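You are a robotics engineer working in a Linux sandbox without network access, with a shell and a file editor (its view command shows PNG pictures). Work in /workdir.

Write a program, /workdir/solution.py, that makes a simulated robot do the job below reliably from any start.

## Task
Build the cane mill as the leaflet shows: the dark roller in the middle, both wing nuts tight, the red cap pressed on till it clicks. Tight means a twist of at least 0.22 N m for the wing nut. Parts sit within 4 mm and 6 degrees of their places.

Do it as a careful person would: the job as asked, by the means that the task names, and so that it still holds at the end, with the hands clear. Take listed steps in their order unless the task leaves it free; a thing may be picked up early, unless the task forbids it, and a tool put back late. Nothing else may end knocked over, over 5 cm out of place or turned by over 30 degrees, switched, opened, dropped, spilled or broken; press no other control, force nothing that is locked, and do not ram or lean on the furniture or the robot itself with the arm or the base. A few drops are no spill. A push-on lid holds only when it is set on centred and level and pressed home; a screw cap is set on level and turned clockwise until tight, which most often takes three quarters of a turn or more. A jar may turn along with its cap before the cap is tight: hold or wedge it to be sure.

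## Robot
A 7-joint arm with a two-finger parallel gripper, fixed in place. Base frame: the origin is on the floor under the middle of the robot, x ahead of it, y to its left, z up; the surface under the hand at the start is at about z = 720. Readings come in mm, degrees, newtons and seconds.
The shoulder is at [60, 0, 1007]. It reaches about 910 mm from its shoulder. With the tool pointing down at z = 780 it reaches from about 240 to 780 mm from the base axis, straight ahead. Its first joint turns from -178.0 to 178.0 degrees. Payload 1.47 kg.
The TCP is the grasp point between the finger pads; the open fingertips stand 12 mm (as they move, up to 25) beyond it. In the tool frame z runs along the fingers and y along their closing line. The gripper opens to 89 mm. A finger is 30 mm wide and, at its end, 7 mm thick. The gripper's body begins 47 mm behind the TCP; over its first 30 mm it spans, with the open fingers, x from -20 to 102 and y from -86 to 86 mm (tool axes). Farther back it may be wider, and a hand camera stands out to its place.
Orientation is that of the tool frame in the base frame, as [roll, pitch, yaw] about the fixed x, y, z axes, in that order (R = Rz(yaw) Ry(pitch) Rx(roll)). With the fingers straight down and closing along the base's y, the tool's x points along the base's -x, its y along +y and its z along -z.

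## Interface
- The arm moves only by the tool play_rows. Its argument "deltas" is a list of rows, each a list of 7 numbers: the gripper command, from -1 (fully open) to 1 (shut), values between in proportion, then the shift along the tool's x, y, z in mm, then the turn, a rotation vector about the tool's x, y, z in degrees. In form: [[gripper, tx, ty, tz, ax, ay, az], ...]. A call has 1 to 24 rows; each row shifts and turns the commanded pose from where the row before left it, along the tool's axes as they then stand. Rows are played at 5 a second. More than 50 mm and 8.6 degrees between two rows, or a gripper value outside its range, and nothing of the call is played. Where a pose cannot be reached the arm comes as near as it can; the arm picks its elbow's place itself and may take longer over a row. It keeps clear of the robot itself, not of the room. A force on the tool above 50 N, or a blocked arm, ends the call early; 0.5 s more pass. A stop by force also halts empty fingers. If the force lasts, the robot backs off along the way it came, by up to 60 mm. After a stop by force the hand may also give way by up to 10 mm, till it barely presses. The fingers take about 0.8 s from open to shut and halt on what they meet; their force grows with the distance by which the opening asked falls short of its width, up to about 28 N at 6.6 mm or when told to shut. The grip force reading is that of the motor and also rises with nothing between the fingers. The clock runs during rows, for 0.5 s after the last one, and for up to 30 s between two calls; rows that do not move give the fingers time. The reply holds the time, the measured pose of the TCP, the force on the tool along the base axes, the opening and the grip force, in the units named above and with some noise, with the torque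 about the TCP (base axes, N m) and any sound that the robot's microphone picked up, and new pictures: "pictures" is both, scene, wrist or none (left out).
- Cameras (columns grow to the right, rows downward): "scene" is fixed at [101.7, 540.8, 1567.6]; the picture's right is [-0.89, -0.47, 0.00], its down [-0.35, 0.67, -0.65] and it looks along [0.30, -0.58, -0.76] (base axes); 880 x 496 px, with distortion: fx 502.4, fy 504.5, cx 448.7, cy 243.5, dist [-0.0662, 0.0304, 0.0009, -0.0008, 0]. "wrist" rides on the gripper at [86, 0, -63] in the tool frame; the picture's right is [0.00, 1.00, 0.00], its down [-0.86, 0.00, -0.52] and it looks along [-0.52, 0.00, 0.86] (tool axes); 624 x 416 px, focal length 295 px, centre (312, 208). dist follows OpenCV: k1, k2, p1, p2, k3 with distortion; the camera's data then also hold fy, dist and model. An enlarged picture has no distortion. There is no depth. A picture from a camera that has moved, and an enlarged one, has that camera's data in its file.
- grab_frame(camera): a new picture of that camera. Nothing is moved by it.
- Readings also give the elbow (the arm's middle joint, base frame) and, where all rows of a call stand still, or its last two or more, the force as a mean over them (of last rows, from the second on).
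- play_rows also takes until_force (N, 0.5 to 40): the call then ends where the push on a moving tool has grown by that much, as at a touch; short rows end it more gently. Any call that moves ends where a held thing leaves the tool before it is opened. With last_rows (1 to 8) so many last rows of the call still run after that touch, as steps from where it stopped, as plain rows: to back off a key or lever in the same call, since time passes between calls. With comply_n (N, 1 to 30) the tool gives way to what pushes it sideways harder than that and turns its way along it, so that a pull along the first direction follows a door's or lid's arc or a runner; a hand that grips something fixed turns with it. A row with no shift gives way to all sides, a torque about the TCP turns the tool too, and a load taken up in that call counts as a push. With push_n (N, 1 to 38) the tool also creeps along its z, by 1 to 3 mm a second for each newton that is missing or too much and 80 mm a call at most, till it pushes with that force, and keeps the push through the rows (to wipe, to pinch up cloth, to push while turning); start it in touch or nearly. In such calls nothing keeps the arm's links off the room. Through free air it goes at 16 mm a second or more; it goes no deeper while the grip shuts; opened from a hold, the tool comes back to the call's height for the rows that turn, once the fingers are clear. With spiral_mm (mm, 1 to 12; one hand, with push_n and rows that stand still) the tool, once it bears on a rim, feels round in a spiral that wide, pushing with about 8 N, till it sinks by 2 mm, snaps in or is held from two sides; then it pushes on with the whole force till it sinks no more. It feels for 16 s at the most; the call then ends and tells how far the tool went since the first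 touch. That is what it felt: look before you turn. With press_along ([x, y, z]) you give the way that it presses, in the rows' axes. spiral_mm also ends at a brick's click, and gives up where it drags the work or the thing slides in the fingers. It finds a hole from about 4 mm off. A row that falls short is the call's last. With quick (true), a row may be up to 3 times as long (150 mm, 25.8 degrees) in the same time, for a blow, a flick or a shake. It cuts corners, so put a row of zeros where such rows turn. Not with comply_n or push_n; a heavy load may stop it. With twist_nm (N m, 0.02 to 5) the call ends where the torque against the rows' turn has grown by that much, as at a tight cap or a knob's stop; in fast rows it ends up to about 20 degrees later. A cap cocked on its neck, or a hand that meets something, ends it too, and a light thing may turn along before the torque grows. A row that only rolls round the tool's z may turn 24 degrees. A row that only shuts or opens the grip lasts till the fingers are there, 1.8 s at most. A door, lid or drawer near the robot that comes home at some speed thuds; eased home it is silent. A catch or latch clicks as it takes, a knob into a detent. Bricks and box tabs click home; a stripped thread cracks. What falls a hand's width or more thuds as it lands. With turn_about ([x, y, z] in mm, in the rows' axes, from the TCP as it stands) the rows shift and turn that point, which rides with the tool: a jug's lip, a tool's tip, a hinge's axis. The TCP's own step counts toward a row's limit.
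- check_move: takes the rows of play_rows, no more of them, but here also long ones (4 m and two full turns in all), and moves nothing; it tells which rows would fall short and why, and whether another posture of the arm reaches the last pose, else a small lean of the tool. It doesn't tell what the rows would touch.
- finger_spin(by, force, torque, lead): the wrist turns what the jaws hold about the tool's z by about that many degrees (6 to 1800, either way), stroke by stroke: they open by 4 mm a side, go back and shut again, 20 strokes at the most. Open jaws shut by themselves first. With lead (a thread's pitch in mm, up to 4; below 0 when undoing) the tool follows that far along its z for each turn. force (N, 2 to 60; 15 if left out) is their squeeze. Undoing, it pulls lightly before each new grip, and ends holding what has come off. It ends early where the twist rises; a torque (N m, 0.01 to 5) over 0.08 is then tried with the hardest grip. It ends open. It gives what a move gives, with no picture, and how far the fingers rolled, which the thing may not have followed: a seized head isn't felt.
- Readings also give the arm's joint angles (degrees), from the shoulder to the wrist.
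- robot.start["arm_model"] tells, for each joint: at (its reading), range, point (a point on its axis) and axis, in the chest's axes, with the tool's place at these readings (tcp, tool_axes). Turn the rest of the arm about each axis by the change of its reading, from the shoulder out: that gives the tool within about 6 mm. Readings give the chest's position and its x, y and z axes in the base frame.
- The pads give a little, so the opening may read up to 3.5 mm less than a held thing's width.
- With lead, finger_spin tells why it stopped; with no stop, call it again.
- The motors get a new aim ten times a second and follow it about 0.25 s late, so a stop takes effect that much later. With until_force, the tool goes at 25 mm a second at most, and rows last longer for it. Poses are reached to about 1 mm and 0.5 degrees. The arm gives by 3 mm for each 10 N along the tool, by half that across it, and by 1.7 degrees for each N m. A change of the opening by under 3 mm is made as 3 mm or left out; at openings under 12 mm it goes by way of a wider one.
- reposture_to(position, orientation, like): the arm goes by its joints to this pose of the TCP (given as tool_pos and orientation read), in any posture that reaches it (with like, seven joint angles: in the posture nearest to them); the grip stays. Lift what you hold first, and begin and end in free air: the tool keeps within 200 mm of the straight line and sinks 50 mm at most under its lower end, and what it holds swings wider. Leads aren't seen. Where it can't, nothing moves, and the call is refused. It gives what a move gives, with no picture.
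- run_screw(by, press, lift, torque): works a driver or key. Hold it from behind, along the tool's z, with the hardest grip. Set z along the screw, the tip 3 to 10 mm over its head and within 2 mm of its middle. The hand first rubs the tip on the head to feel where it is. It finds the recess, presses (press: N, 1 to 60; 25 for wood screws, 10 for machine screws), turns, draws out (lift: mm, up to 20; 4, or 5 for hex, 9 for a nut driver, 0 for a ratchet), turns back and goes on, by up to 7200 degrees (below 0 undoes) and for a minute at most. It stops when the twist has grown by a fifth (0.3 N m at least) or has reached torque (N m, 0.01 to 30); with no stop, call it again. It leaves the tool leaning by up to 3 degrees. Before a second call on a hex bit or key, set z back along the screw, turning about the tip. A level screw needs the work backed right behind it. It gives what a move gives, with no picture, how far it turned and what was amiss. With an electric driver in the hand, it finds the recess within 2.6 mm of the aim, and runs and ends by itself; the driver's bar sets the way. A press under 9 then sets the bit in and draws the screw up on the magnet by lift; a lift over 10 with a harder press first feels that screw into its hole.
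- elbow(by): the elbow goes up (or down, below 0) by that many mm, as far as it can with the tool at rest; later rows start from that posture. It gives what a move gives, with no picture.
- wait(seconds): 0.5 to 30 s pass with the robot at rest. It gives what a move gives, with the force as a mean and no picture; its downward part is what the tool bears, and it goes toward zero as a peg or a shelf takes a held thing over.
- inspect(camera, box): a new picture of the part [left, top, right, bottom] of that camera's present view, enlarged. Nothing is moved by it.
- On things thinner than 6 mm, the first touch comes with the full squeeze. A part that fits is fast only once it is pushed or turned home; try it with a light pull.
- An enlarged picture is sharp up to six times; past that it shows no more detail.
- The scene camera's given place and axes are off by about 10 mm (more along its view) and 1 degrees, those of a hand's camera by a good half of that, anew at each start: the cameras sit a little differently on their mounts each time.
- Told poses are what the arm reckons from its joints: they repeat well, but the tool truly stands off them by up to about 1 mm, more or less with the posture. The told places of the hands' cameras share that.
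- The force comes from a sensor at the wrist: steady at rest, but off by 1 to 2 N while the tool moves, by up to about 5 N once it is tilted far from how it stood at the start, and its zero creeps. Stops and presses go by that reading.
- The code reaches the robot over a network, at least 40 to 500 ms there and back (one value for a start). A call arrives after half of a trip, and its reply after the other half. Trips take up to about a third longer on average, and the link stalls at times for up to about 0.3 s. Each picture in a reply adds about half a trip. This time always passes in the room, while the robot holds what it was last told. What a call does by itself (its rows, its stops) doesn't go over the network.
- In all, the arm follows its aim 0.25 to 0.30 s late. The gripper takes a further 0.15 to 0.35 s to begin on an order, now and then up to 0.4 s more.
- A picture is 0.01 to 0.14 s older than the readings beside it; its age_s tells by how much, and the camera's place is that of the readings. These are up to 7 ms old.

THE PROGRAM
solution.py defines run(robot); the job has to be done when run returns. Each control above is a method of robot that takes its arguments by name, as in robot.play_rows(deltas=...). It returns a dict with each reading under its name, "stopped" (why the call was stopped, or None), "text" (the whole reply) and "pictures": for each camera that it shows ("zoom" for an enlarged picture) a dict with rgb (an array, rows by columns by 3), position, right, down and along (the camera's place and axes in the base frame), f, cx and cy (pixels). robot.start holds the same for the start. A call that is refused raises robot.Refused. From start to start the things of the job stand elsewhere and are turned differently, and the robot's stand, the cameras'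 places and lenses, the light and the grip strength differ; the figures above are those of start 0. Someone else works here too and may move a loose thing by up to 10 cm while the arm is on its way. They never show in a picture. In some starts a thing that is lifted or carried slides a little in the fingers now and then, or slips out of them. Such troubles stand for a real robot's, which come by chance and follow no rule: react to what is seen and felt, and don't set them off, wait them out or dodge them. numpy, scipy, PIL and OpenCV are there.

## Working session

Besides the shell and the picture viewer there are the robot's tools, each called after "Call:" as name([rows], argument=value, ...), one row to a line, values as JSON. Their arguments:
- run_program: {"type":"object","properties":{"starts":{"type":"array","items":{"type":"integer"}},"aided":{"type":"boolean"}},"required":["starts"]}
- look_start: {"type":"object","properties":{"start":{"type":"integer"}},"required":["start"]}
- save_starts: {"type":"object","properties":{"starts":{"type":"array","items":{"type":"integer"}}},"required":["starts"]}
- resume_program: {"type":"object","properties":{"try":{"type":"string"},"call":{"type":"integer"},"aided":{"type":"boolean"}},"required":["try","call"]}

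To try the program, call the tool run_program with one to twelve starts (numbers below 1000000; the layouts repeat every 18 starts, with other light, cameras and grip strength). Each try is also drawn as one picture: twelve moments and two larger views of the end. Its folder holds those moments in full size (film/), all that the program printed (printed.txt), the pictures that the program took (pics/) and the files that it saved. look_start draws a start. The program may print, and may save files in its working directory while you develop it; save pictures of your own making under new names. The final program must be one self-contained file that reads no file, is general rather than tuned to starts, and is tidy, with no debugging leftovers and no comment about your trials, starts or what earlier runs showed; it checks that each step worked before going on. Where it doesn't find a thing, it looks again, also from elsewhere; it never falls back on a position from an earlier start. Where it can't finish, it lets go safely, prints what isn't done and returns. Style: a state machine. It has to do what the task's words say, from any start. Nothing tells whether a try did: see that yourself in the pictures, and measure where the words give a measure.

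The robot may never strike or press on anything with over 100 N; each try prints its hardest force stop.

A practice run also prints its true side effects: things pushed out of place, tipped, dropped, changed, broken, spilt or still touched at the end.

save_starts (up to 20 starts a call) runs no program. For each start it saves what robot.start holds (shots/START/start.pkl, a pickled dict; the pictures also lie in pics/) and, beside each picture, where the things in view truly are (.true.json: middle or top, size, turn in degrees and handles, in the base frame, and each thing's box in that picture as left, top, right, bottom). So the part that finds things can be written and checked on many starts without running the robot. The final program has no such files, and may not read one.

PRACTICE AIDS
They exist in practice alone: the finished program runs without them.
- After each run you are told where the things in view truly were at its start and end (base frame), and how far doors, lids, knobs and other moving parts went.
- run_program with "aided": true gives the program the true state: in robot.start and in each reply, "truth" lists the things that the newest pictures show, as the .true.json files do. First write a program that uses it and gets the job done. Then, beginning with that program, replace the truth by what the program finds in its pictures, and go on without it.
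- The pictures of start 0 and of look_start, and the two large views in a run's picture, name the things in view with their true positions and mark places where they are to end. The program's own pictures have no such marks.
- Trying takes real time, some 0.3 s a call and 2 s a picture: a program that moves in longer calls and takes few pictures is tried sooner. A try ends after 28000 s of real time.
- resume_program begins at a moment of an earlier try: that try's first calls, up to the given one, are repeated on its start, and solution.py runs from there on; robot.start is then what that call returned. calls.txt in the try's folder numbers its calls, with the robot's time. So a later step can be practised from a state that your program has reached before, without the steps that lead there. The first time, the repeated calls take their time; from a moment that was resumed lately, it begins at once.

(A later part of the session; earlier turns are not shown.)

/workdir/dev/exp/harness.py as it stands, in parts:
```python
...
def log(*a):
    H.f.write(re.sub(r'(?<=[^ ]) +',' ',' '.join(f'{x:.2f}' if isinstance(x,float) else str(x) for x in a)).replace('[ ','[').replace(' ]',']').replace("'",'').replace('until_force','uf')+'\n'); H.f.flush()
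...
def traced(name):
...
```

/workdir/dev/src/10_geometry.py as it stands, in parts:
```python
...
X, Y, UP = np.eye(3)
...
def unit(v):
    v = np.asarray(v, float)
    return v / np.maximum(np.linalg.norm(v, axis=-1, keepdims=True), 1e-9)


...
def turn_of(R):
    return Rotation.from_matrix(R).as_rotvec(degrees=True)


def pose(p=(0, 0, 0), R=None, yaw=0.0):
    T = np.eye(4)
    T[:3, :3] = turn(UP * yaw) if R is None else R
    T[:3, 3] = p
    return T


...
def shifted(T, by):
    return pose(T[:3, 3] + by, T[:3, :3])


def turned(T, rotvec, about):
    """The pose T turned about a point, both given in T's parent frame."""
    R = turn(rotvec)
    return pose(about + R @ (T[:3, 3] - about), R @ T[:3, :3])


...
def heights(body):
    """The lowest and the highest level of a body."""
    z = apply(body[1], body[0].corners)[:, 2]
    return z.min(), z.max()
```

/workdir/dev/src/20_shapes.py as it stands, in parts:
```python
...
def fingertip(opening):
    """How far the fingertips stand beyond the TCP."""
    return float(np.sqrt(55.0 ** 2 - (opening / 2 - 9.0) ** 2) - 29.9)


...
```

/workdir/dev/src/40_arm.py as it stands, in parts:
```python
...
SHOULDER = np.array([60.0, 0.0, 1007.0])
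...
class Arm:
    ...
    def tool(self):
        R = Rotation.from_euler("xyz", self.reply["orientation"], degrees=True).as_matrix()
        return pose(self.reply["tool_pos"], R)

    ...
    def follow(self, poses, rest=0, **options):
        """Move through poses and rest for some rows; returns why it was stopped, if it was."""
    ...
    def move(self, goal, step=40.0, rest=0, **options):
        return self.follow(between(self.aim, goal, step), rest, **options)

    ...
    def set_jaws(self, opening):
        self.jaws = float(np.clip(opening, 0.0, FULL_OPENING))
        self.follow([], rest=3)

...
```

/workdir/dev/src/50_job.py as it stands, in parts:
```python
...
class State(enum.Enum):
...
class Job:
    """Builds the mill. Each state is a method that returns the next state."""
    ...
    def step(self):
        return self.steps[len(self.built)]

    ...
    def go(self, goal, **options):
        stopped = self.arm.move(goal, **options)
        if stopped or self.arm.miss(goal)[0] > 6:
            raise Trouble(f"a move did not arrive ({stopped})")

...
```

```bash
cd /workdir/dev; cat src/50_job.py; cat exp/harness.py dbuild.py build.py exp/e1.py seats.sh m.py
```

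```text
# --------------------------------------------------------------------------------------
# The job
# --------------------------------------------------------------------------------------

NUT_TORQUE = 0.33
GIVE = 0.6              # mm by which the arm yields to a newton along the tool
TILES = ((0, 0, 324, 216), (300, 0, 624, 216), (0, 150, 324, 366), (300, 150, 624, 366))
NEAR_TILES = ((0, 50, 324, 266), (300, 50, 624, 266))


class State(enum.Enum):
    SURVEY = enum.auto()
    CHOOSE = enum.auto()
    LOCATE = enum.auto()
    PICK = enum.auto()
    SET_DOWN = enum.auto()
    SEAT = enum.auto()
    TIGHTEN = enum.auto()
    PRESS = enum.auto()
    CHECK = enum.auto()
    RECOVER = enum.auto()
    DONE = enum.auto()


class Job:
    """Builds the mill. Each state is a method that returns the next state."""

    def __init__(self, robot):
        self.arm = Arm(robot)
        self.world = World(self.arm.kinematics)
        self.steps, self.built = leaflet_steps(), []
        self.hue = self.mill = None
        self.plan, self.building = None, False
        self.grasp = None       # the held part's pose in the tool's frame
        self.surveys = 0

    def run(self, state=State.SURVEY):
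        while state is not State.DONE:
            state = getattr(self, state.name.lower())()

    @property
    def step(self):
        return self.steps[len(self.built)]

    @property
    def held(self):
        """The held part's pose."""
        return self.arm.tool @ self.grasp

    def bodies(self, *left_out):
        return [t.body for t in self.world.without(*left_out)]

    # ---- moving about

    def go(self, goal, **options):
        stopped = self.arm.move(goal, **options)
        if stopped or self.arm.miss(goal)[0] > 6:
            raise Trouble(f"a move did not arrive ({stopped})")

    def way_up(self, tool, rise, near=None):
        thing = self.plan.thing if self.grasp is not None else None
        load = thing and (thing.kind.shape, self.grasp)
        way = self.world.way_up(tool, rise, self.world.without(thing), load, near)
        if not way:
            raise Trouble("there is no free way for the arm")
        return way

    def rise(self, by=HOVER):
        way = self.way_up(self.arm.aim, by, np.array(self.arm.reply["joint angles"]))
        stopped = self.arm.follow(between(self.arm.aim, way.corner) + between(way.corner, way.top))
        if stopped:
            raise Trouble(f"the way up was stopped ({stopped})")

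    def come_over(self, tool, height, rise):
        """From over everything to some height over a pose."""
        way = self.way_up(tool, rise)
        stopped = self.arm.reposture(way.top, way.joints) or self.arm.follow(
            between(way.top, way.corner) + between(way.corner, shifted(tool, UP * height)), rest=2)
        if stopped or self.arm.miss(shifted(tool, UP * height))[0] > 6:
            raise Trouble(f"the way down did not arrive ({stopped})")

    # ---- looking

    def sweep(self):
        """Views of the whole table, from other places each time."""
        arm, views, aside = self.arm, [], wrap(9 * self.surveys, 28)
        stations = [((azimuth + aside, 500, 1150, 33), (None, *TILES)) for azimuth in (-56, -28, 0, 28, 56)]
        stations += [((azimuth + aside, 380, 1100, 8), NEAR_TILES) for azimuth in (48, 16, -16, -48)]
        arm.jaws = FULL_OPENING
        self.go(shifted(arm.aim, UP * max(0, 1100 - arm.tool[2, 3])))
        for station, windows in stations:
            arm.reposture(polar_pose(*station, 0, 0))
            views += [arm.look(window) for window in windows]
        self.surveys += 1
        return views

    def find_mill(self, views):
        """Find the base, and from close views of it, how the camera sits on the hand."""
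        arm, self.hue = self.arm, table_hue(views)
        finder = Finder(views, self.hue)
        found = finder.find(MILL, 1, least=0.2)
        if not found:
            raise Trouble("the mill's base was not found")
        mill = found[0]
        close = finder.best_views(BASE, mill.pose, 3)
        azimuth, radius = polar_of(mill.pose)[:2]
        for z, *attitude in ((260, 0, 0, -125), (200, 0, 0, -40), (260, 15, 12, 40), (200, 0, 0, 110)):
            arm.reposture(polar_pose(azimuth, radius - 20, TABLE + 260, *attitude))
            self.go(shifted(arm.aim, UP * (z - 260)), rest=1)
            close += [arm.look_at(apply(mill.pose, BASE.corners)),
                      arm.look_at(apply(mill.pose, [(SLOT_X, 0, 40), (0, 70, 44), (0, -70, 44)]))]
        arm.hand_eye, mill.pose, support = calibrate(close, mill.pose)
        for view in views:
            view.hand_eye = arm.hand_eye
        if support < 0.3:
            raise Trouble("the mill's base was not seen clearly")
        self.go(shifted(arm.aim, UP * 60))
        self.mill = mill
        self.world.things = [mill, find_leaflet([v for v in views if v.f < 1.2 * views[0].f], mill)]

    def survey(self):
        views, world = self.sweep(), self.world
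        if self.mill is None:
            self.find_mill(views)
        known = [t for t in world.things if t.built_in or t.kind in (MILL, SHEET)]
        finder = Finder(views, self.hue, known, world.table)
        kinds = (STAND, BLOCK, *PARTS)
        for usual in (True, False):
            for kind in kinds:
                missing = kind.count - sum(t.kind is kind for t in finder.known)
                if missing and (usual or len(kind.rests) > 1):
                    finder.find(kind, missing, kind.rests[:1] if usual and kind not in (KINGS, PALES) else None)
        world.things, world.table = finder.known, finder.table
        return State.CHOOSE

    def refit(self, thing, span=6.0):
        """Look closely at a thing and correct its pose. Returns how much of its outline is there."""
        shape, others = thing.kind.shape, self.bodies(thing)
        views = [self.arm.look_at(apply(thing.pose, shape.corners))]
        turns = (0,) if thing.kind.period == 0 and thing.tilt < 5 else (-8, -4, 0, 4, 8)
        T, _ = search_pose(views, shape, thing.pose, span, 1.0, turns, others)
        T, support = fit_pose(views, shape, T, (2, 2, 0.2, 0.2, 0.2, 4), others, reach=1.5)
        if support > 0.45:
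            thing.pose = T
        return support

    def refit_grasp(self, view):
        """Measure how the part lies between the fingers."""
        thing, grip = self.plan.thing, self.plan.hold.grip
        tool = view.tool
        T, support = fit_pose([view], thing.kind.shape, tool @ self.grasp,
                              (2, 0.4, 0.5, 0.5, 3, 3 if grip.round else 1), self.bodies(thing), 2.0,
                              tool[:3, :3], apply(tool @ self.grasp, grip.at))
        self.grasp = inverse(tool) @ T
        return support

    # ---- states

    def choose(self):
        if len(self.built) == len(self.steps):
            return State.DONE
        step, world = self.step, self.world
        parts = world.loose(step.kind)
        if not parts:
            raise Trouble(f"no {step.kind.name} was found")
        places = copies(self.mill.pose @ step.place, 0 if step.kind is NUTS else step.kind.period)
        best = None
        for part in parts:
            best = world.transfer(part, places, step.entries[0] + 15, True, best.cost if best else 12) or best
        self.building = best is not None
        for way, part in itertools.product((world.stand_up, world.lay_over), parts):
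            best = best or way(part)
        if not best:
            raise Trouble(f"the {step.kind.name} cannot be taken")
        self.plan = best
        return State.LOCATE

    def locate(self):
        plan, thing = self.plan, self.plan.thing
        self.arm.jaws = FULL_OPENING
        self.come_over(plan.pick, HOVER, HOVER)
        before = thing.pose
        if self.refit(thing) < 0.45:
            raise Trouble(f"the {thing.kind.name} is not where it was")
        if thing.kind.period == 0 and thing.tilt < 5:
            plan.pick = shifted(plan.pick, thing.pose[:3, 3] - before[:3, 3])
        else:
            plan.pick = thing.pose @ inverse(before) @ plan.pick
        return State.PICK

    def pick(self):
        arm, plan, grip = self.arm, self.plan, self.plan.hold.grip
        arm.set_jaws(plan.opening)
        self.go(shifted(plan.pick, UP * 40))
        if arm.move(plan.pick, step=8, rest=1, until_force=8) and arm.miss(plan.pick)[0] > 2.5:
            raise Trouble(f"the fingers met something on their way to the {plan.thing.kind.name}")
        at = apply(inverse(arm.tool) @ plan.pick @ inverse(plan.hold.tool), grip.at) * (1, 0, 1)
        arm.set_jaws(0)
        if not -5 < arm.opening - grip.width < 2:
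            raise Trouble(f"the {plan.thing.kind.name} is not between the fingers")
        R = plan.hold.tool[:3, :3].T
        self.grasp = pose(at - R @ grip.at, R)
        self.go(shifted(arm.aim, UP * 30), step=10)
        self.rise(60)
        return State.SEAT if self.building else State.SET_DOWN

    def height(self, goal):
        return self.held[2, 3] - goal[2, 3]

    def lower(self, goal, entries, force):
        """Move the held part down to a pose, slowly where it may meet something, till it is resisted."""
        levels, end = [self.height(goal)], -GIVE * force
        while levels[-1] > end:
            near = any(-2.5 < levels[-1] - entry < 6 for entry in entries) or levels[-1] < 6
            levels.append(max(levels[-1] - (2 if near else 5), end))
        path = [shifted(goal, UP * z) @ inverse(self.grasp) for z in levels[1:]]
        return self.arm.follow(path, rest=2, until_force=force)

    def insert(self, goal, entries, enough=1.6):
        """Bring the held part to within some height of its place, feeling for the way where it catches."""
        arm = self.arm
        self.go(shifted(goal, UP * (entries[0] + 7)) @ inverse(self.grasp))
        for _ in range(len(entries) + 1):
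            self.lower(goal, entries, 5)
            caught = self.height(goal)
            if caught > 1.6:
                self.lower(goal, entries, 11)
            if self.height(goal) < enough:
                return
            if self.height(goal) > caught - 2.5:
                arm.follow([], rest=5, push_n=9, spiral_mm=2.5)
                goal = shifted(goal, (self.held[:3, 3] - goal[:3, 3]) * (1, 1, 0))
        raise Trouble(f"the {self.plan.thing.kind.name} did not go in")

    def let_go(self):
        plan = self.plan
        plan.thing.pose, self.grasp = self.held, None
        self.arm.set_jaws(plan.hold.grip.width + 7)

    def hover_with_part(self, entries):
        """Bring the held part just over its place, and see how it is held. Returns the view."""
        plan, arm = self.plan, self.arm
        self.come_over(plan.drop, entries[0] + 12, entries[0] + 15)
        shape = plan.thing.kind.shape
        view = arm.look_at(apply(self.held, shape.corners), 10)
        if self.refit_grasp(view) < 0.35:
            raise Trouble(f"the {plan.thing.kind.name} is not in the hand")
        return view

    def set_down(self):
        plan = self.plan
        goal = plan.drop @ inverse(plan.hold.tool)
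        entries = (22,) if goal[2, 3] > TABLE + 4 and goal[2, 2] > 0.9 else (0,)
        self.hover_with_part(entries)
        self.insert(goal, entries)
        self.let_go()
        self.go(shifted(self.arm.aim, UP * 30), step=10)
        self.rise(60)
        return State.CHOOSE

    def seat(self):
        plan, step = self.plan, self.step
        place = inverse(self.mill.pose) @ plan.drop @ inverse(plan.hold.tool)
        self.hover_with_part(step.entries)
        goal = self.mill.pose @ place
        tight = step.kind in (BUSHES, CAPS)
        self.insert(goal, step.entries, step.entries[-1] - 0.7 if tight else 1.6)
        self.let_go()
        plan.thing.pose, plan.thing.built_in = goal, True
        return State.PRESS if tight else State.CHECK

    def press(self):
        """Press a bush or the cap home with the fingertips."""
        arm, thing = self.arm, self.plan.thing
        opening = 16.0 if thing.kind is BUSHES and self.step.on_shaft else 0.0
        home = pose((*thing.pose[:2, 3], heights(thing.body)[1] + fingertip(opening)), arm.aim[:3, :3])
        inward = unit((SHOULDER - home[:3, 3]) * (1, 1, 0))
        self.go(shifted(home, UP * (self.step.entries[-1] + 4)), step=15)
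        arm.set_jaws(opening)
        for force in (4, 30, 40):
            touch = arm.tool[2, 3] - home[2, 3]
            depths = np.arange(2, touch + GIVE * force + 3, 2)
            arm.follow([shifted(home, UP * (touch - d) + inward * 0.15 * d * (force > 4)) for d in depths],
                       rest=2, until_force=force)
            if force > 4 and arm.tool[2, 3] - home[2, 3] < (1.0 if force < 40 else 2.8):
                return State.CHECK
        raise Trouble(f"the {thing.kind.name} could not be pressed home")

    def check(self):
        thing = self.plan.thing
        self.go(shifted(self.arm.aim, UP * (self.step.entries[0] + 15)), step=20)
        self.refit(thing)
        self.built.append(thing)
        self.rise(10)
        return State.CHOOSE


def run(robot):
    Job(robot).run()
# ---- dev harness
import re,pickle,time,base64,traceback
np.set_printoptions(precision=1,suppress=True,linewidth=200)
KINDS={k.name:k for k in (MILL,STAND,SHEET,BLOCK,*PARTS)}
class H: n=0; job=None; f=None; t0=0; quiet=0; views=[]
def log(*a):
    H.f.write(re.sub(r'(?<=[^ ]) +',' ',' '.join(f'{x:.2f}' if isinstance(x,float) else str(x) for x in a)).replace('[ ','[').replace(' ]',']').replace("'",'').replace('until_force','uf')+'\n'); H.f.flush()
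class Spy:
    def __init__(s,r): s._r=r; s.start=r.start; s.Refused=r.Refused
    def __getattr__(s,name):
        f=getattr(s._r,name)
        def g(**k):
            H.n+=1
            try: r=f(**k)
            except s.Refused as e: log(H.n,name,'REFUSED',e); raise
            if name in('inspect','grab_frame'): return r
            if name=='check_move': return r
            if r['stopped']: H.stops.write(f'{H.n} {r["stopped"]}\n'); H.stops.flush()
            o={a:b for a,b in k.items() if a not in('deltas','position','orientation','like')}
            extra=''
            if 'deltas' in k:
                d=np.array(k['deltas']); extra=f'{len(d)}r z{d[:,3].sum():.0f}'
            j=H.job; rel=''
            if j is not None and j.mill is not None and j.grasp is not None:
                R=Rotation.from_euler("xyz", r["orientation"], degrees=True).as_matrix()
                P=inverse(j.mill.pose)@pose(r['tool_pos'],R)@j.grasp; rel=f'part {P[:3,3]} yaw {heading(P[:3,0]):.1f} tilt {angle_between(P[:3,2],UP):.1f}'
            else: rel=f"at {np.array(r['tool_pos'])}"
            if j is not None and 'deltas' in k and not r['stopped'] and 'push_n' not in k:
                A=j.arm.aim
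                for x in k['deltas']: A=A@pose(x[1:4],turn(x[4:]))
                rel+=f" e{np.array(r['tool_pos'])-A[:3,3]}"
            T=[l for l in r['text'].split('\n') if l and not any(l.startswith(x) for x in('clock','tool_pos','orientation','contact_force','wrist_torque','width','grip_force','joint angles','elbow','chest','truth','joints allow','mean force'))]
            T=[re.sub(r'; the commanded pose.*','',l).replace('the force on the tool changed by as much as was asked','touch').replace('stopped in row ','@').replace('the tool went since the first touch','went') for l in T]
            log(f'  {H.n} t{r["clock"]:.0f}',name.replace('play_rows','rows'),extra,o or '','->',rel,'F',np.array(r.get('mean force',r['contact_force'])),'Mz %.2f'%r['wrist_torque'][2],'w',r['width'],' | '.join(T)[:330])
            return r
        return g
def overlay(view,items,name):
    im=view.rgb.copy()
    for sh,T,col,others in items:
        p,d=view.outline(sh,T,others,most=3000)
        for u in view.project(apply(T,p)): cv2.circle(im,(int(round(u[0]*16)),int(round(u[1]*16))),9,col,-1,cv2.LINE_AA,4)
    cv2.imwrite(f'ov_{H.n:04d}_{name}.jpg',im[...,::-1],[cv2.IMWRITE_JPEG_QUALITY,92])
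_fit=fit_pose
def fit_pose(views,shape,T,spread,others=(),*a,**k):
    P,s=_fit(views,shape,T,spread,others,*a,**k)
    if not H.quiet:
        name=next((k.name for k in KINDS.values() if k.shape is shape),'x').replace(' ','_')
        R=views[0].tool[:3,:3]
        log(f'  {H.n} fit {name} sup {s:.2f} d(tool) {R.T@(apply(P,shape.middle)-apply(T,shape.middle))} rot {R.T@turn_of(P[:3,:3]@T[:3,:3].T)}')
        overlay(views[-1],[(shape,P,(0,255,0),others)],name)
    return P,s
def quiet(f):
    def g(*a,**k):
        H.quiet+=1
        try: return f(*a,**k)
        finally: H.quiet-=1
    return g
Finder.find=quiet(Finder.find); calibrate=quiet(calibrate); find_leaflet=quiet(find_leaflet)
_sweep=Job.sweep
def sweep(s):
    v=_sweep(s)
    pickle.dump([dict(rgb=cv2.imencode('.png',x.rgb)[1],f=x.f,centre=x.centre,tool=x.tool,opening=x.opening) for x in v],open(f'sweep{s.surveys}.pkl','wb'))
    return v
Job.sweep=sweep
def snapshot(j):
    w=j.world
    return dict(things=[(t.kind.name,t.pose,t.built_in) for t in w.things],built=[w.things.index(t) for t in j.built],table=w.table,hue=j.hue,he=j.arm.hand_eye,n=H.n,surveys=j.surveys,jaws=j.arm.jaws,
                start={k:(v if k!='pictures' else {'wrist':{**v['wrist'],'rgb':np.zeros((416,624,0),np.uint8)}}) for k,v in j.arm.robot.start.items() if k in('arm_model','chest position','pictures')})
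def restore(j,d):
    w=j.world; w.things=[Thing(KINDS[n],T,b) for n,T,b in d['things']]; j.built=[w.things[i] for i in d['built']]
    w.table=d['table']; j.hue=d['hue']; j.arm.hand_eye=d['he']; H.n=d['n']; j.surveys=d['surveys']; j.mill=w.all(MILL)[0]; j.arm.jaws=d['jaws']
def traced(name):
    f=getattr(Job,name)
    def g(s):
        if name=='choose':
            pickle.dump(snapshot(s),open(f'snap_{H.n}.pkl','wb'))
            if len(s.built)>=STOP_AT: return State.DONE
        log(f'{H.n} [{time.time()-H.t0:.0f}s] {name.upper()}',s.steps[min(len(s.built),len(s.steps)-1)].name)
        try: r=f(s)
        except Trouble as e: log(f'{H.n} TROUBLE in {name}:',e); raise
        if name=='survey':
            log('  he',s.arm.hand_eye[:3,3]-NOMINAL_HAND_EYE[:3,3],'mill',s.mill.pose[:3,3],heading(s.mill.pose[:3,0]))
            log('  found',{k.name:len(s.world.all(k)) for k in KINDS.values() if len(s.world.all(k))!=k.count} or 'all')
        if name=='choose' and r is State.LOCATE:
            p=s.plan; h=p.hold
            log(f'  plan {p.thing.kind.name} {p.thing.middle}@{p.thing.tilt:.0f} build={s.building} g{p.thing.kind.grips.index(h.grip)} hc{h.cost:.1f} c{p.cost:.1f} lean {lean(p.pick):.0f}/{lean(p.drop):.0f} spin {polar_of(p.pick)[5]:.0f}/{polar_of(p.drop)[5]:.0f} to {p.drop[:3,3]}')
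        return r
    setattr(Job,name,g)
for st in State:
    if hasattr(Job,st.name.lower()): traced(st.name.lower())
def run(robot):
    H.f=open('log.txt','w'); H.stops=open('stops.txt','w'); H.t0=time.time(); cv2.setNumThreads(1)
    spy=Spy(robot); d=pickle.loads(base64.b64decode(RESUME)) if RESUME else None
    if d: spy.start={**robot.start,**d['start']}
    j=H.job=Job(spy)
    if d: restore(j,d)
    try:
        if 'EXPERIMENT' in globals(): EXPERIMENT(j)
        else: j.run(State.CHOOSE if d else State.SURVEY)
    except Exception as e:
        log(traceback.format_exc() if not isinstance(e,Trouble) else ''); print('ENDED',repr(e))
    print(f'built {len(j.built)} calls {H.n} real {time.time()-H.t0:.0f}s')
# usage: dbuild.py stop_at [snapshot|-] [extra files]
import sys,subprocess,base64,os
os.chdir('/workdir/dev')
snap=sys.argv[2] if len(sys.argv)>2 and sys.argv[2]!='-' else None
open('/tmp/cfg.py','w').write(f"STOP_AT={sys.argv[1]}\nRESUME={base64.b64encode(open(snap,'rb').read()) if snap else None!r}\n")
subprocess.run(['python','build.py','99','/tmp/cfg.py','exp/harness.py',*sys.argv[3:]])
# usage: build.py [upto] [extra files...]  -> /workdir/solution.py
import sys,glob,os
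here=os.path.dirname(os.path.abspath(__file__))
upto=int(sys.argv[1]) if len(sys.argv)>1 else 99
s=''.join(open(f).read() for f in sorted(glob.glob(here+'/src/*.py')) if int(os.path.basename(f)[:2])<=upto)
for f in sys.argv[2:]: s+='\n'+open(f).read()
s=s.rstrip()+'\n'
compile(s,'solution.py','exec')
open('/workdir/solution.py','w').write(s); print(len(s.splitlines()),'lines')
def EXPERIMENT(j):
    arm=j.arm; j.plan=None; arm.jaws=0
    M=j.mill.pose; T0=arm.aim
    arm.move(shifted(T0,UP*30)); arm.aim=arm.tool
    def push(p,label):
        top=pose(p+UP*(fingertip(0)+6),T0[:3,:3]); arm.move(top); arm.move(shifted(top,-UP*10),step=2,until_force=3,rest=2)
        A=arm.aim; t0=arm.tool; out=unit((p-SHOULDER)*(1,1,0)); ax=np.c_[out,np.cross(UP,out),UP]; q0=np.array(arm.reply['joint angles'])
        for d,i in ((8,0),(16,0),(16,2),(16,4),(16,6)):
            arm.move(shifted(A,-UP*d-out*i),step=3,rest=3)
            log('X',label,d,i,'e',(arm.tool[:3,3]-arm.aim[:3,3])@ax,'mv',(arm.tool[:3,3]-t0[:3,3])@ax,'rot',(turn_of(arm.tool[:3,:3]@t0[:3,:3].T)@ax*10),'F',np.array(arm.reply['mean force'])@ax,'M',np.array(arm.reply['wrist_torque'])@ax*100,'dq',10*(np.array(arm.reply['joint angles'])-q0))
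        arm.move(shifted(top,UP*150))
    push(apply(M,(0,-51,44)),'socket')
    arm.move(pose((450,-120,900),T0[:3,:3])); push(np.array((450,-120,720.)),'table')
#!/bin/bash
# print only the seating parts of a log
awk '/\] (SEAT|SET_DOWN|TIGHTEN|PRESS)/{p=1} /\] (CHECK|CHOOSE|LOCATE)/{p=0} /TROUBLE|Traceback|Error/{print;next} /reposture/{next} p||/fit /||/plan /{print}' $1 | cut -c1-${2:-200}
import sys,glob; sys.path.insert(0,'/workdir/dev'); import tk,cv2,os
fs=[f for a in sys.argv[2:] for f in sorted(glob.glob(a))]; cols=int(sys.argv[1])
sc=1 if cols<=2 else 2/cols
tk.mont([cv2.resize(cv2.imread(f)[...,::-1],None,fx=sc,fy=sc,interpolation=cv2.INTER_AREA) for f in fs],cols,labels=[os.path.basename(f) for f in fs])
```

View /workdir/start0/pics/000_scene.png

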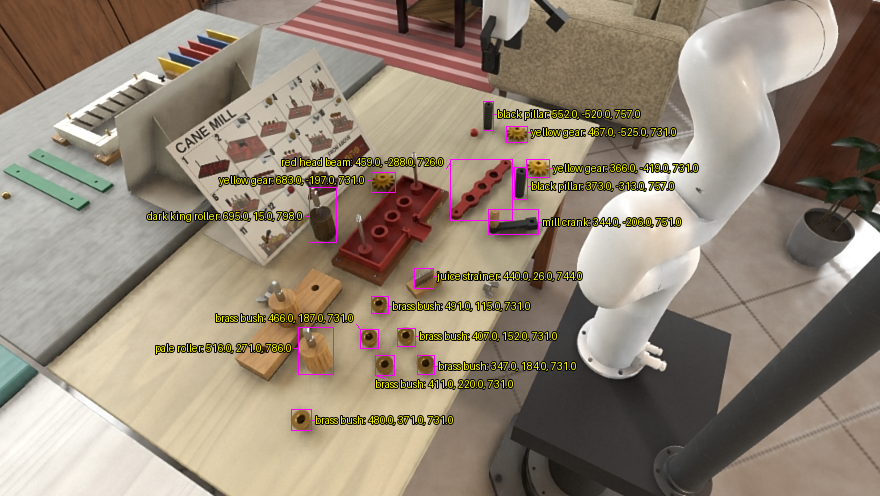

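```bash
cd /workdir/runs; for r in 016 017 018; do echo == $r; ls ${r}_start0 | tr '\n' ' '; echo; grep -v fit ${r}_start0/log.txt | tail -22 | cut -c1-210; done
```

```text
== 016
calls.txt film film.png log.txt ov_0087_bush.jpg ov_0096_bush.jpg pics printed.txt snap_84.pkl solution.py stops.txt 
87 [13s] PICK middle lower bush
  88 t141 rows 3r z0 -> at [407.3 152.4 850.7] e[-0.5 -0.1 0.1] F [0.2 0.1 0.1] Mz 0.01 w 47.90 
  89 t142 rows 2r z50 -> at [408.6 153.1 800.7] e[0.1 0.5 0.1] F [0.3 -0.1 0.] Mz 0.00 w 47.90 
  90 t144 rows 6r z40 {uf: 8} -> at [408.5 153.1 760.8] e[-0. 0.5 0.2] F [0.2 0.1 0.5] Mz 0.00 w 47.90 
  91 t146 rows 3r z0 -> at [408.2 153. 760.5] e[-0.3 0.4 -0.1] F [0.2 -0. 0.2] Mz 0.00 w 31.60 
  92 t148 rows 3r z-30 -> part [-173.2 232.3 29.5] yaw -152.8 tilt 0.0 e[-0.3 0.1 -0.3] F [0. -0.1 -0.6] Mz 0.00 w 31.60 
  93 t149 rows 6r z-195 -> part [-173. 232.1 224.9] yaw -152.8 tilt 0.1 e[-0.2 -0.1 -0.1] F [-0.1 0. -0.7] Mz 0.00 w 31.60 
93 [27s] SEAT middle lower bush
  94 t151 reposture_to -> part [0.2 -1.5 224.9] yaw 149.6 tilt 0.1 F [0.1 0.1 -1.1] Mz 0.00 w 31.60 
  95 t153 rows 8r z169 -> part [-0.6 0.5 55.5] yaw 149.9 tilt 0.2 e[-0.4 0.2 -0.3] F [0.4 0.1 -0.9] Mz 0.01 w 31.60 
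  97 t154 rows 1r z5 -> part [0. 0.5 51.3] yaw 150.0 tilt 0.3 e[-0. 0.3 0.3] F [0.2 0.1 -0.6] Mz 0.01 w 31.60 
  98 t156 rows 12r z24 {uf: 5} -> part [0.2 -0. 42.2] yaw 150.0 tilt 0.3 F [0.7 -0.4 0.2] Mz 0.00 w 31.60 @6: touch
  99 t158 rows 11r z19 {uf: 11} -> part [0.2 -0.2 42.] yaw 150.0 tilt 0.2 F [0.4 -0.7 0.4] Mz -0.01 w 31.60 @3: touch
  100 t159 rows 3r z0 -> at [581.5 -79. 802.6] e[-0.2 0.5 0.3] F [0.4 -0.2 -0.2] Mz 0.01 w 39.20 
100 [43s] PRESS middle lower bush
  101 t160 rows 1r z-14 -> at [580.8 -78.7 816.6] e[-0.5 0.9 0.5] F [0. 0.1 0.1] Mz -0.01 w 39.20 
  102 t162 rows 3r z0 -> at [581.7 -79.3 816.1] e[0.4 0.3 0.] F [0.3 0.1 0.2] Mz 0.00 w 17.10 
  103 t164 rows 13r z22 {uf: 4} -> at [582.2 -79.1 811.3] F [0.1 0. 0.4] Mz 0.00 w 17.10 @6: touch
  104 t167 rows 17r z30 {uf: 25} -> at [581.6 -78.2 804.7] F [0.2 1.4 2.6] Mz 0.01 w 6.40 @13: touch
  105 t171 rows 18r z32 {uf: 38} -> at [581.1 -79.2 799.6] F [-1.7 0.6 4.4] Mz 0.01 w 16.00 @14: touch
105 TROUBLE in press: the bush could not be pressed home

== 017
calls.txt film film.png log.txt ov_0087_bush.jpg ov_0096_bush.jpg pics printed.txt snap_84.pkl solution.py stops.txt 
87 [14s] PICK middle lower bush
  88 t141 rows 3r z0 -> at [408. 151.5 850.7] e[0.2 -1. 0.1] F [0. -0.2 -0.1] Mz 0.00 w 47.90 
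  89 t142 rows 2r z50 -> at [409.5 152.3 800.9] e[0.9 -0.3 0.4] F [0.4 0.3 0.1] Mz 0.00 w 47.90 
  90 t145 rows 6r z40 {uf: 8} -> at [408.7 151.5 760.2] e[0.1 -1.1 -0.3] F [0.2 0.1 0.2] Mz 0.01 w 47.90 
  91 t147 rows 3r z0 -> at [409. 151.6 760.5] e[0.4 -1. -0.] F [0.1 0. 0.3] Mz 0.01 w 31.60 
  92 t148 rows 3r z-30 -> part [-171.8 231.7 30.9] yaw -152.8 tilt 0.0 e[0.4 -0.8 0.6] F [0. -0.1 -0.8] Mz -0.01 w 31.60 
  93 t150 rows 6r z-195 -> part [-171.8 231.9 225.] yaw -152.8 tilt 0.0 e[0.4 -0.6 -0.] F [0.3 0.2 -0.5] Mz 0.00 w 31.60 
93 [28s] SEAT middle lower bush
  94 t152 reposture_to -> part [1.3 -2.2 224.8] yaw 150.1 tilt 0.1 F [0.2 0.3 -0.6] Mz 0.00 w 31.60 
  95 t154 rows 8r z169 -> part [0.3 -0.6 56.6] yaw 150.1 tilt 0.1 e[0.1 -0.4 0.2] F [0.5 0. -0.8] Mz 0.00 w 31.60 
  97 t155 rows 1r z5 -> part [0.2 -0.4 51.5] yaw 149.8 tilt 0.3 e[0.4 -0.4 0.5] F [0.2 0.1 -0.6] Mz 0.00 w 31.60 
  98 t157 rows 12r z24 {uf: 5} -> part [0.4 -0.7 42.7] yaw 149.8 tilt 0.3 F [0.1 -0.1 0.3] Mz 0.00 w 31.60 @6: touch
  99 t158 rows 9r z20 {uf: 11} -> part [0.5 -0.8 42.3] yaw 149.7 tilt 0.3 F [0.6 -0.7 -0.5] Mz -0.01 w 31.60 @3: touch
  100 t160 rows 3r z0 -> at [582.1 -79.5 802.6] e[0.5 -0. 0.2] F [0.2 -0. 0.1] Mz 0.00 w 39.20 
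100 [44s] PRESS middle lower bush
  101 t161 rows 1r z-13 -> at [581.5 -79.8 816.1] e[0.2 -0.2 0.7] F [-0.2 0.1 0.1] Mz 0.00 w 39.20 
  102 t163 rows 3r z0 -> at [581.4 -79.6 816.] e[0.1 -0. 0.6] F [-0.1 0.1 0.1] Mz 0.00 w 0.00 
  103 t164 rows 14r z23 {uf: 4} -> at [581.5 -79.7 810.6] F [0.3 0.4 0.5] Mz 0.00 w 0.00 @5: touch
  104 t167 rows 19r z34 {uf: 30} -> at [581.5 -79.9 810.4] F [-0.8 0.1 1.9] Mz 0.01 w 0.00 @10: touch
  105 t170 rows 22r z40 {uf: 40} -> at [581. -79.4 810.1] F [-2.1 1. 3.9] Mz 0.00 w 0.00 @13: touch
105 TROUBLE in press: the bush could not be pressed home

== 018
calls.txt film film.png log.txt ov_0089_b.jpg ov_0089_bush.jpg ov_0106_b.jpg ov_0106_bush.jpg pics printed.txt solution.py stops.txt 
touch 43.01
  94 t188 rows 7r z7 -> at [582.2 -80.4 810.9] e[0.9 -0.8 6.8] F [-5.3 0.4 12.7] Mz 0.00 w 20.70 
  z 42.81
  95 t191 rows 5r z4 -> at [583.8 -81.2 806.5] e[2.5 -1.6 6.4] F [-4.5 1.3 14.4] Mz 0.00 w 20.40 
  z 38.41
  96 t192 rows 5r z4 -> at [583.9 -81.1 806.5] e[2.6 -1.5 10.4] F [-3.4 0.4 16.2] Mz 0.01 w 20.70 
  z 38.41
  97 t195 rows 5r z4 -> at [584.2 -80.7 804.9] e[2.9 -1.1 12.8] F [-6.1 1.1 21.7] Mz 0.04 w 16.00 
  z 36.81
  98 t197 rows 5r z4 -> at [584.6 -80.5 802.7] e[3.3 -0.9 14.6] F [-7.6 1.3 25.2] Mz -0.01 w 19.30 
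  z 34.61
  99 t199 rows 5r z4 -> at [584.6 -80.4 802.7] e[3.3 -0.8 18.6] F [-9.8 3. 30.5] Mz -0.02 w 19.30 
  z 34.61
  100 t200 rows 5r z4 -> at [584.7 -80.5 800.2] e[3.4 -0.9 20.1] F [-11.6 3.3 34.4] Mz -0.02 w 19.30 
  z 32.11
  101 t202 rows 5r z4 -> at [585. -80.2 799.3] e[3.7 -0.6 23.2] F [-14.5 4. 40.7] Mz -0.04 w 19.30 
  z 31.21
  102 t203 rows 2r z-74 -> at [582.2 -80.4 849.5] F [0.6 -0.2 0.1] Mz 0.00 w 20.40 @2: the held thing left the tool
  103 t206 rows 3r z0 -> at [582.1 -80.4 848.3] e[-0.1 0. -1.2] F [0.5 -0. -0.1] Mz 0.00 w 60.50 
  105 t209 rows 13r z0 -> at [581.9 -78.7 848.7] e[-0.2 -0. -0.8] F [0.5 -0.1 0.] Mz 0.00 w 60.50 
[-0.3 -0. 31.] [-0.5 -1.6 57.]
  107 t213 rows 12r z-0 -> at [583. -79.8 848.4] e[0.8 0.6 -1.1] F [0.2 -0.1 -0.2] Mz 0.01 w 60.50 
```

```bash
cd /workdir/dev; cat > exp/e1.py <<'EOF'
def press(self):
    arm, thing = self.arm, self.plan.thing
    k=len(self.built)
    opening = 18.0
    home = pose((*thing.pose[:2, 3], heights(thing.body)[1] + fingertip(opening)), arm.aim[:3, :3])
    inward = unit((SHOULDER - home[:3, 3]) * (1, 1, 0)); ax=np.c_[-inward,np.cross(UP,-inward),UP]
    self.go(shifted(home, UP * (self.step.entries[-1] + 4)), step=15)
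    arm.set_jaws(opening)
    arm.move(shifted(home,UP*5),step=2,until_force=3,rest=2)
    def rep(l):
        F=np.array(arm.reply.get('mean force',arm.force))
        log('X',l,'tip',(arm.tool[:3,3]-home[:3,3])@ax,'F',F@ax,'M',np.array(arm.reply['wrist_torque'])@ax*100,'rot',turn_of(arm.tool[:3,:3]@home[:3,:3].T)@ax,'w',arm.opening); return F
    rep('touch')
    if k==1:
        F=np.zeros(3)
        for i in range(16):
            arm.move(shifted(arm.aim,-UP*3+F*(0.4,0.4,0)+inward*(0.7 if F[2]<14 else 0.2)),step=1.5,rest=3); F=rep('fb')
            if F[2]>40: break
    elif k==2:
        for f in (15,22,30,38):
            try: arm.follow([],rest=12,push_n=f,comply_n=2)
            except Trouble: arm.follow([],rest=12,push_n=f)
            rep(f'push{f}')
    else:
        F=np.zeros(3)
        for i in range(16):
            A=shifted(arm.aim,-UP*3+F*(0.4,0.4,0)+inward*(0.7 if F[2]<14 else 0.2))
            arm.follow([turned(A,UP*a,A[:3,3]) for a in (4,0,-4,0)],rest=3); F=rep('tw')
            if F[2]>40: break
    arm.move(shifted(arm.aim,UP*(F[2]*0.6 if k!=2 else 10)),step=4)
    arm.aim=arm.tool if k==2 else arm.aim
    if k==2:
        arm.move(shifted(arm.aim,UP*40)); arm.aim=arm.tool
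    return State.CHECK
Job.press=press; traced('press')
EOF
python dbuild.py 4 ../runs/012_start0/snap_84.pkl exp/e1.py
```

```text
1736 lines
```

Call:
resume_program(try="012_start0", call=84)

```text
start 0: the program ran to its end; ended at 269 s after 73 calls; force stops 0; side effects: none; picture: runs/020_start0/film.png
truly, at the start (base frame, mm): pale roller middle [516.0, 271.0, 786.0], turned 123.0 degrees; brass bush middle [480.0, 371.0, 731.0], turned 58.0 degrees; brass bush middle [491.0, 115.0, 731.0], turned 29.0 degrees; brass bush middle [407.0, 152.0, 731.0], turned 77.0 degrees; black pillar middle [373.0, -313.0, 757.0], turned 19.0 degrees; brass bush middle [347.0, 184.0, 731.0], turned -88.0 degrees; brass bush middle [466.0, 187.0, 731.0], turned 78.0 degrees; brass bush middle [411.0, 220.0, 731.0], turned -63.0 degrees; dark king roller middle [695.0, 15.0, 798.0], turned -158.0 degrees; red head beam middle [459.0, -288.0, 726.0], turned -99.0 degrees; yellow gear middle [683.0, -197.0, 731.0], turned 127.0 degrees; yellow gear middle [366.0, -419.0, 731.0], turned -114.0 degrees; black pillar middle [552.0, -520.0, 757.0], turned -103.0 degrees; yellow gear middle [467.0, -525.0, 731.0], turned 37.0 degrees; mill crank middle [344.0, -206.0, 751.0], turned 36.0 degrees; juice strainer middle [440.0, 26.0, 744.0], turned -116.0 degrees
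truly, at the end (base frame, mm): 
ENDED Trouble('the way up was stopped (stopped in row 4: the held thing left the tool; the commanded pose is now the measured one)')
built 3 calls 157 real 206s
```

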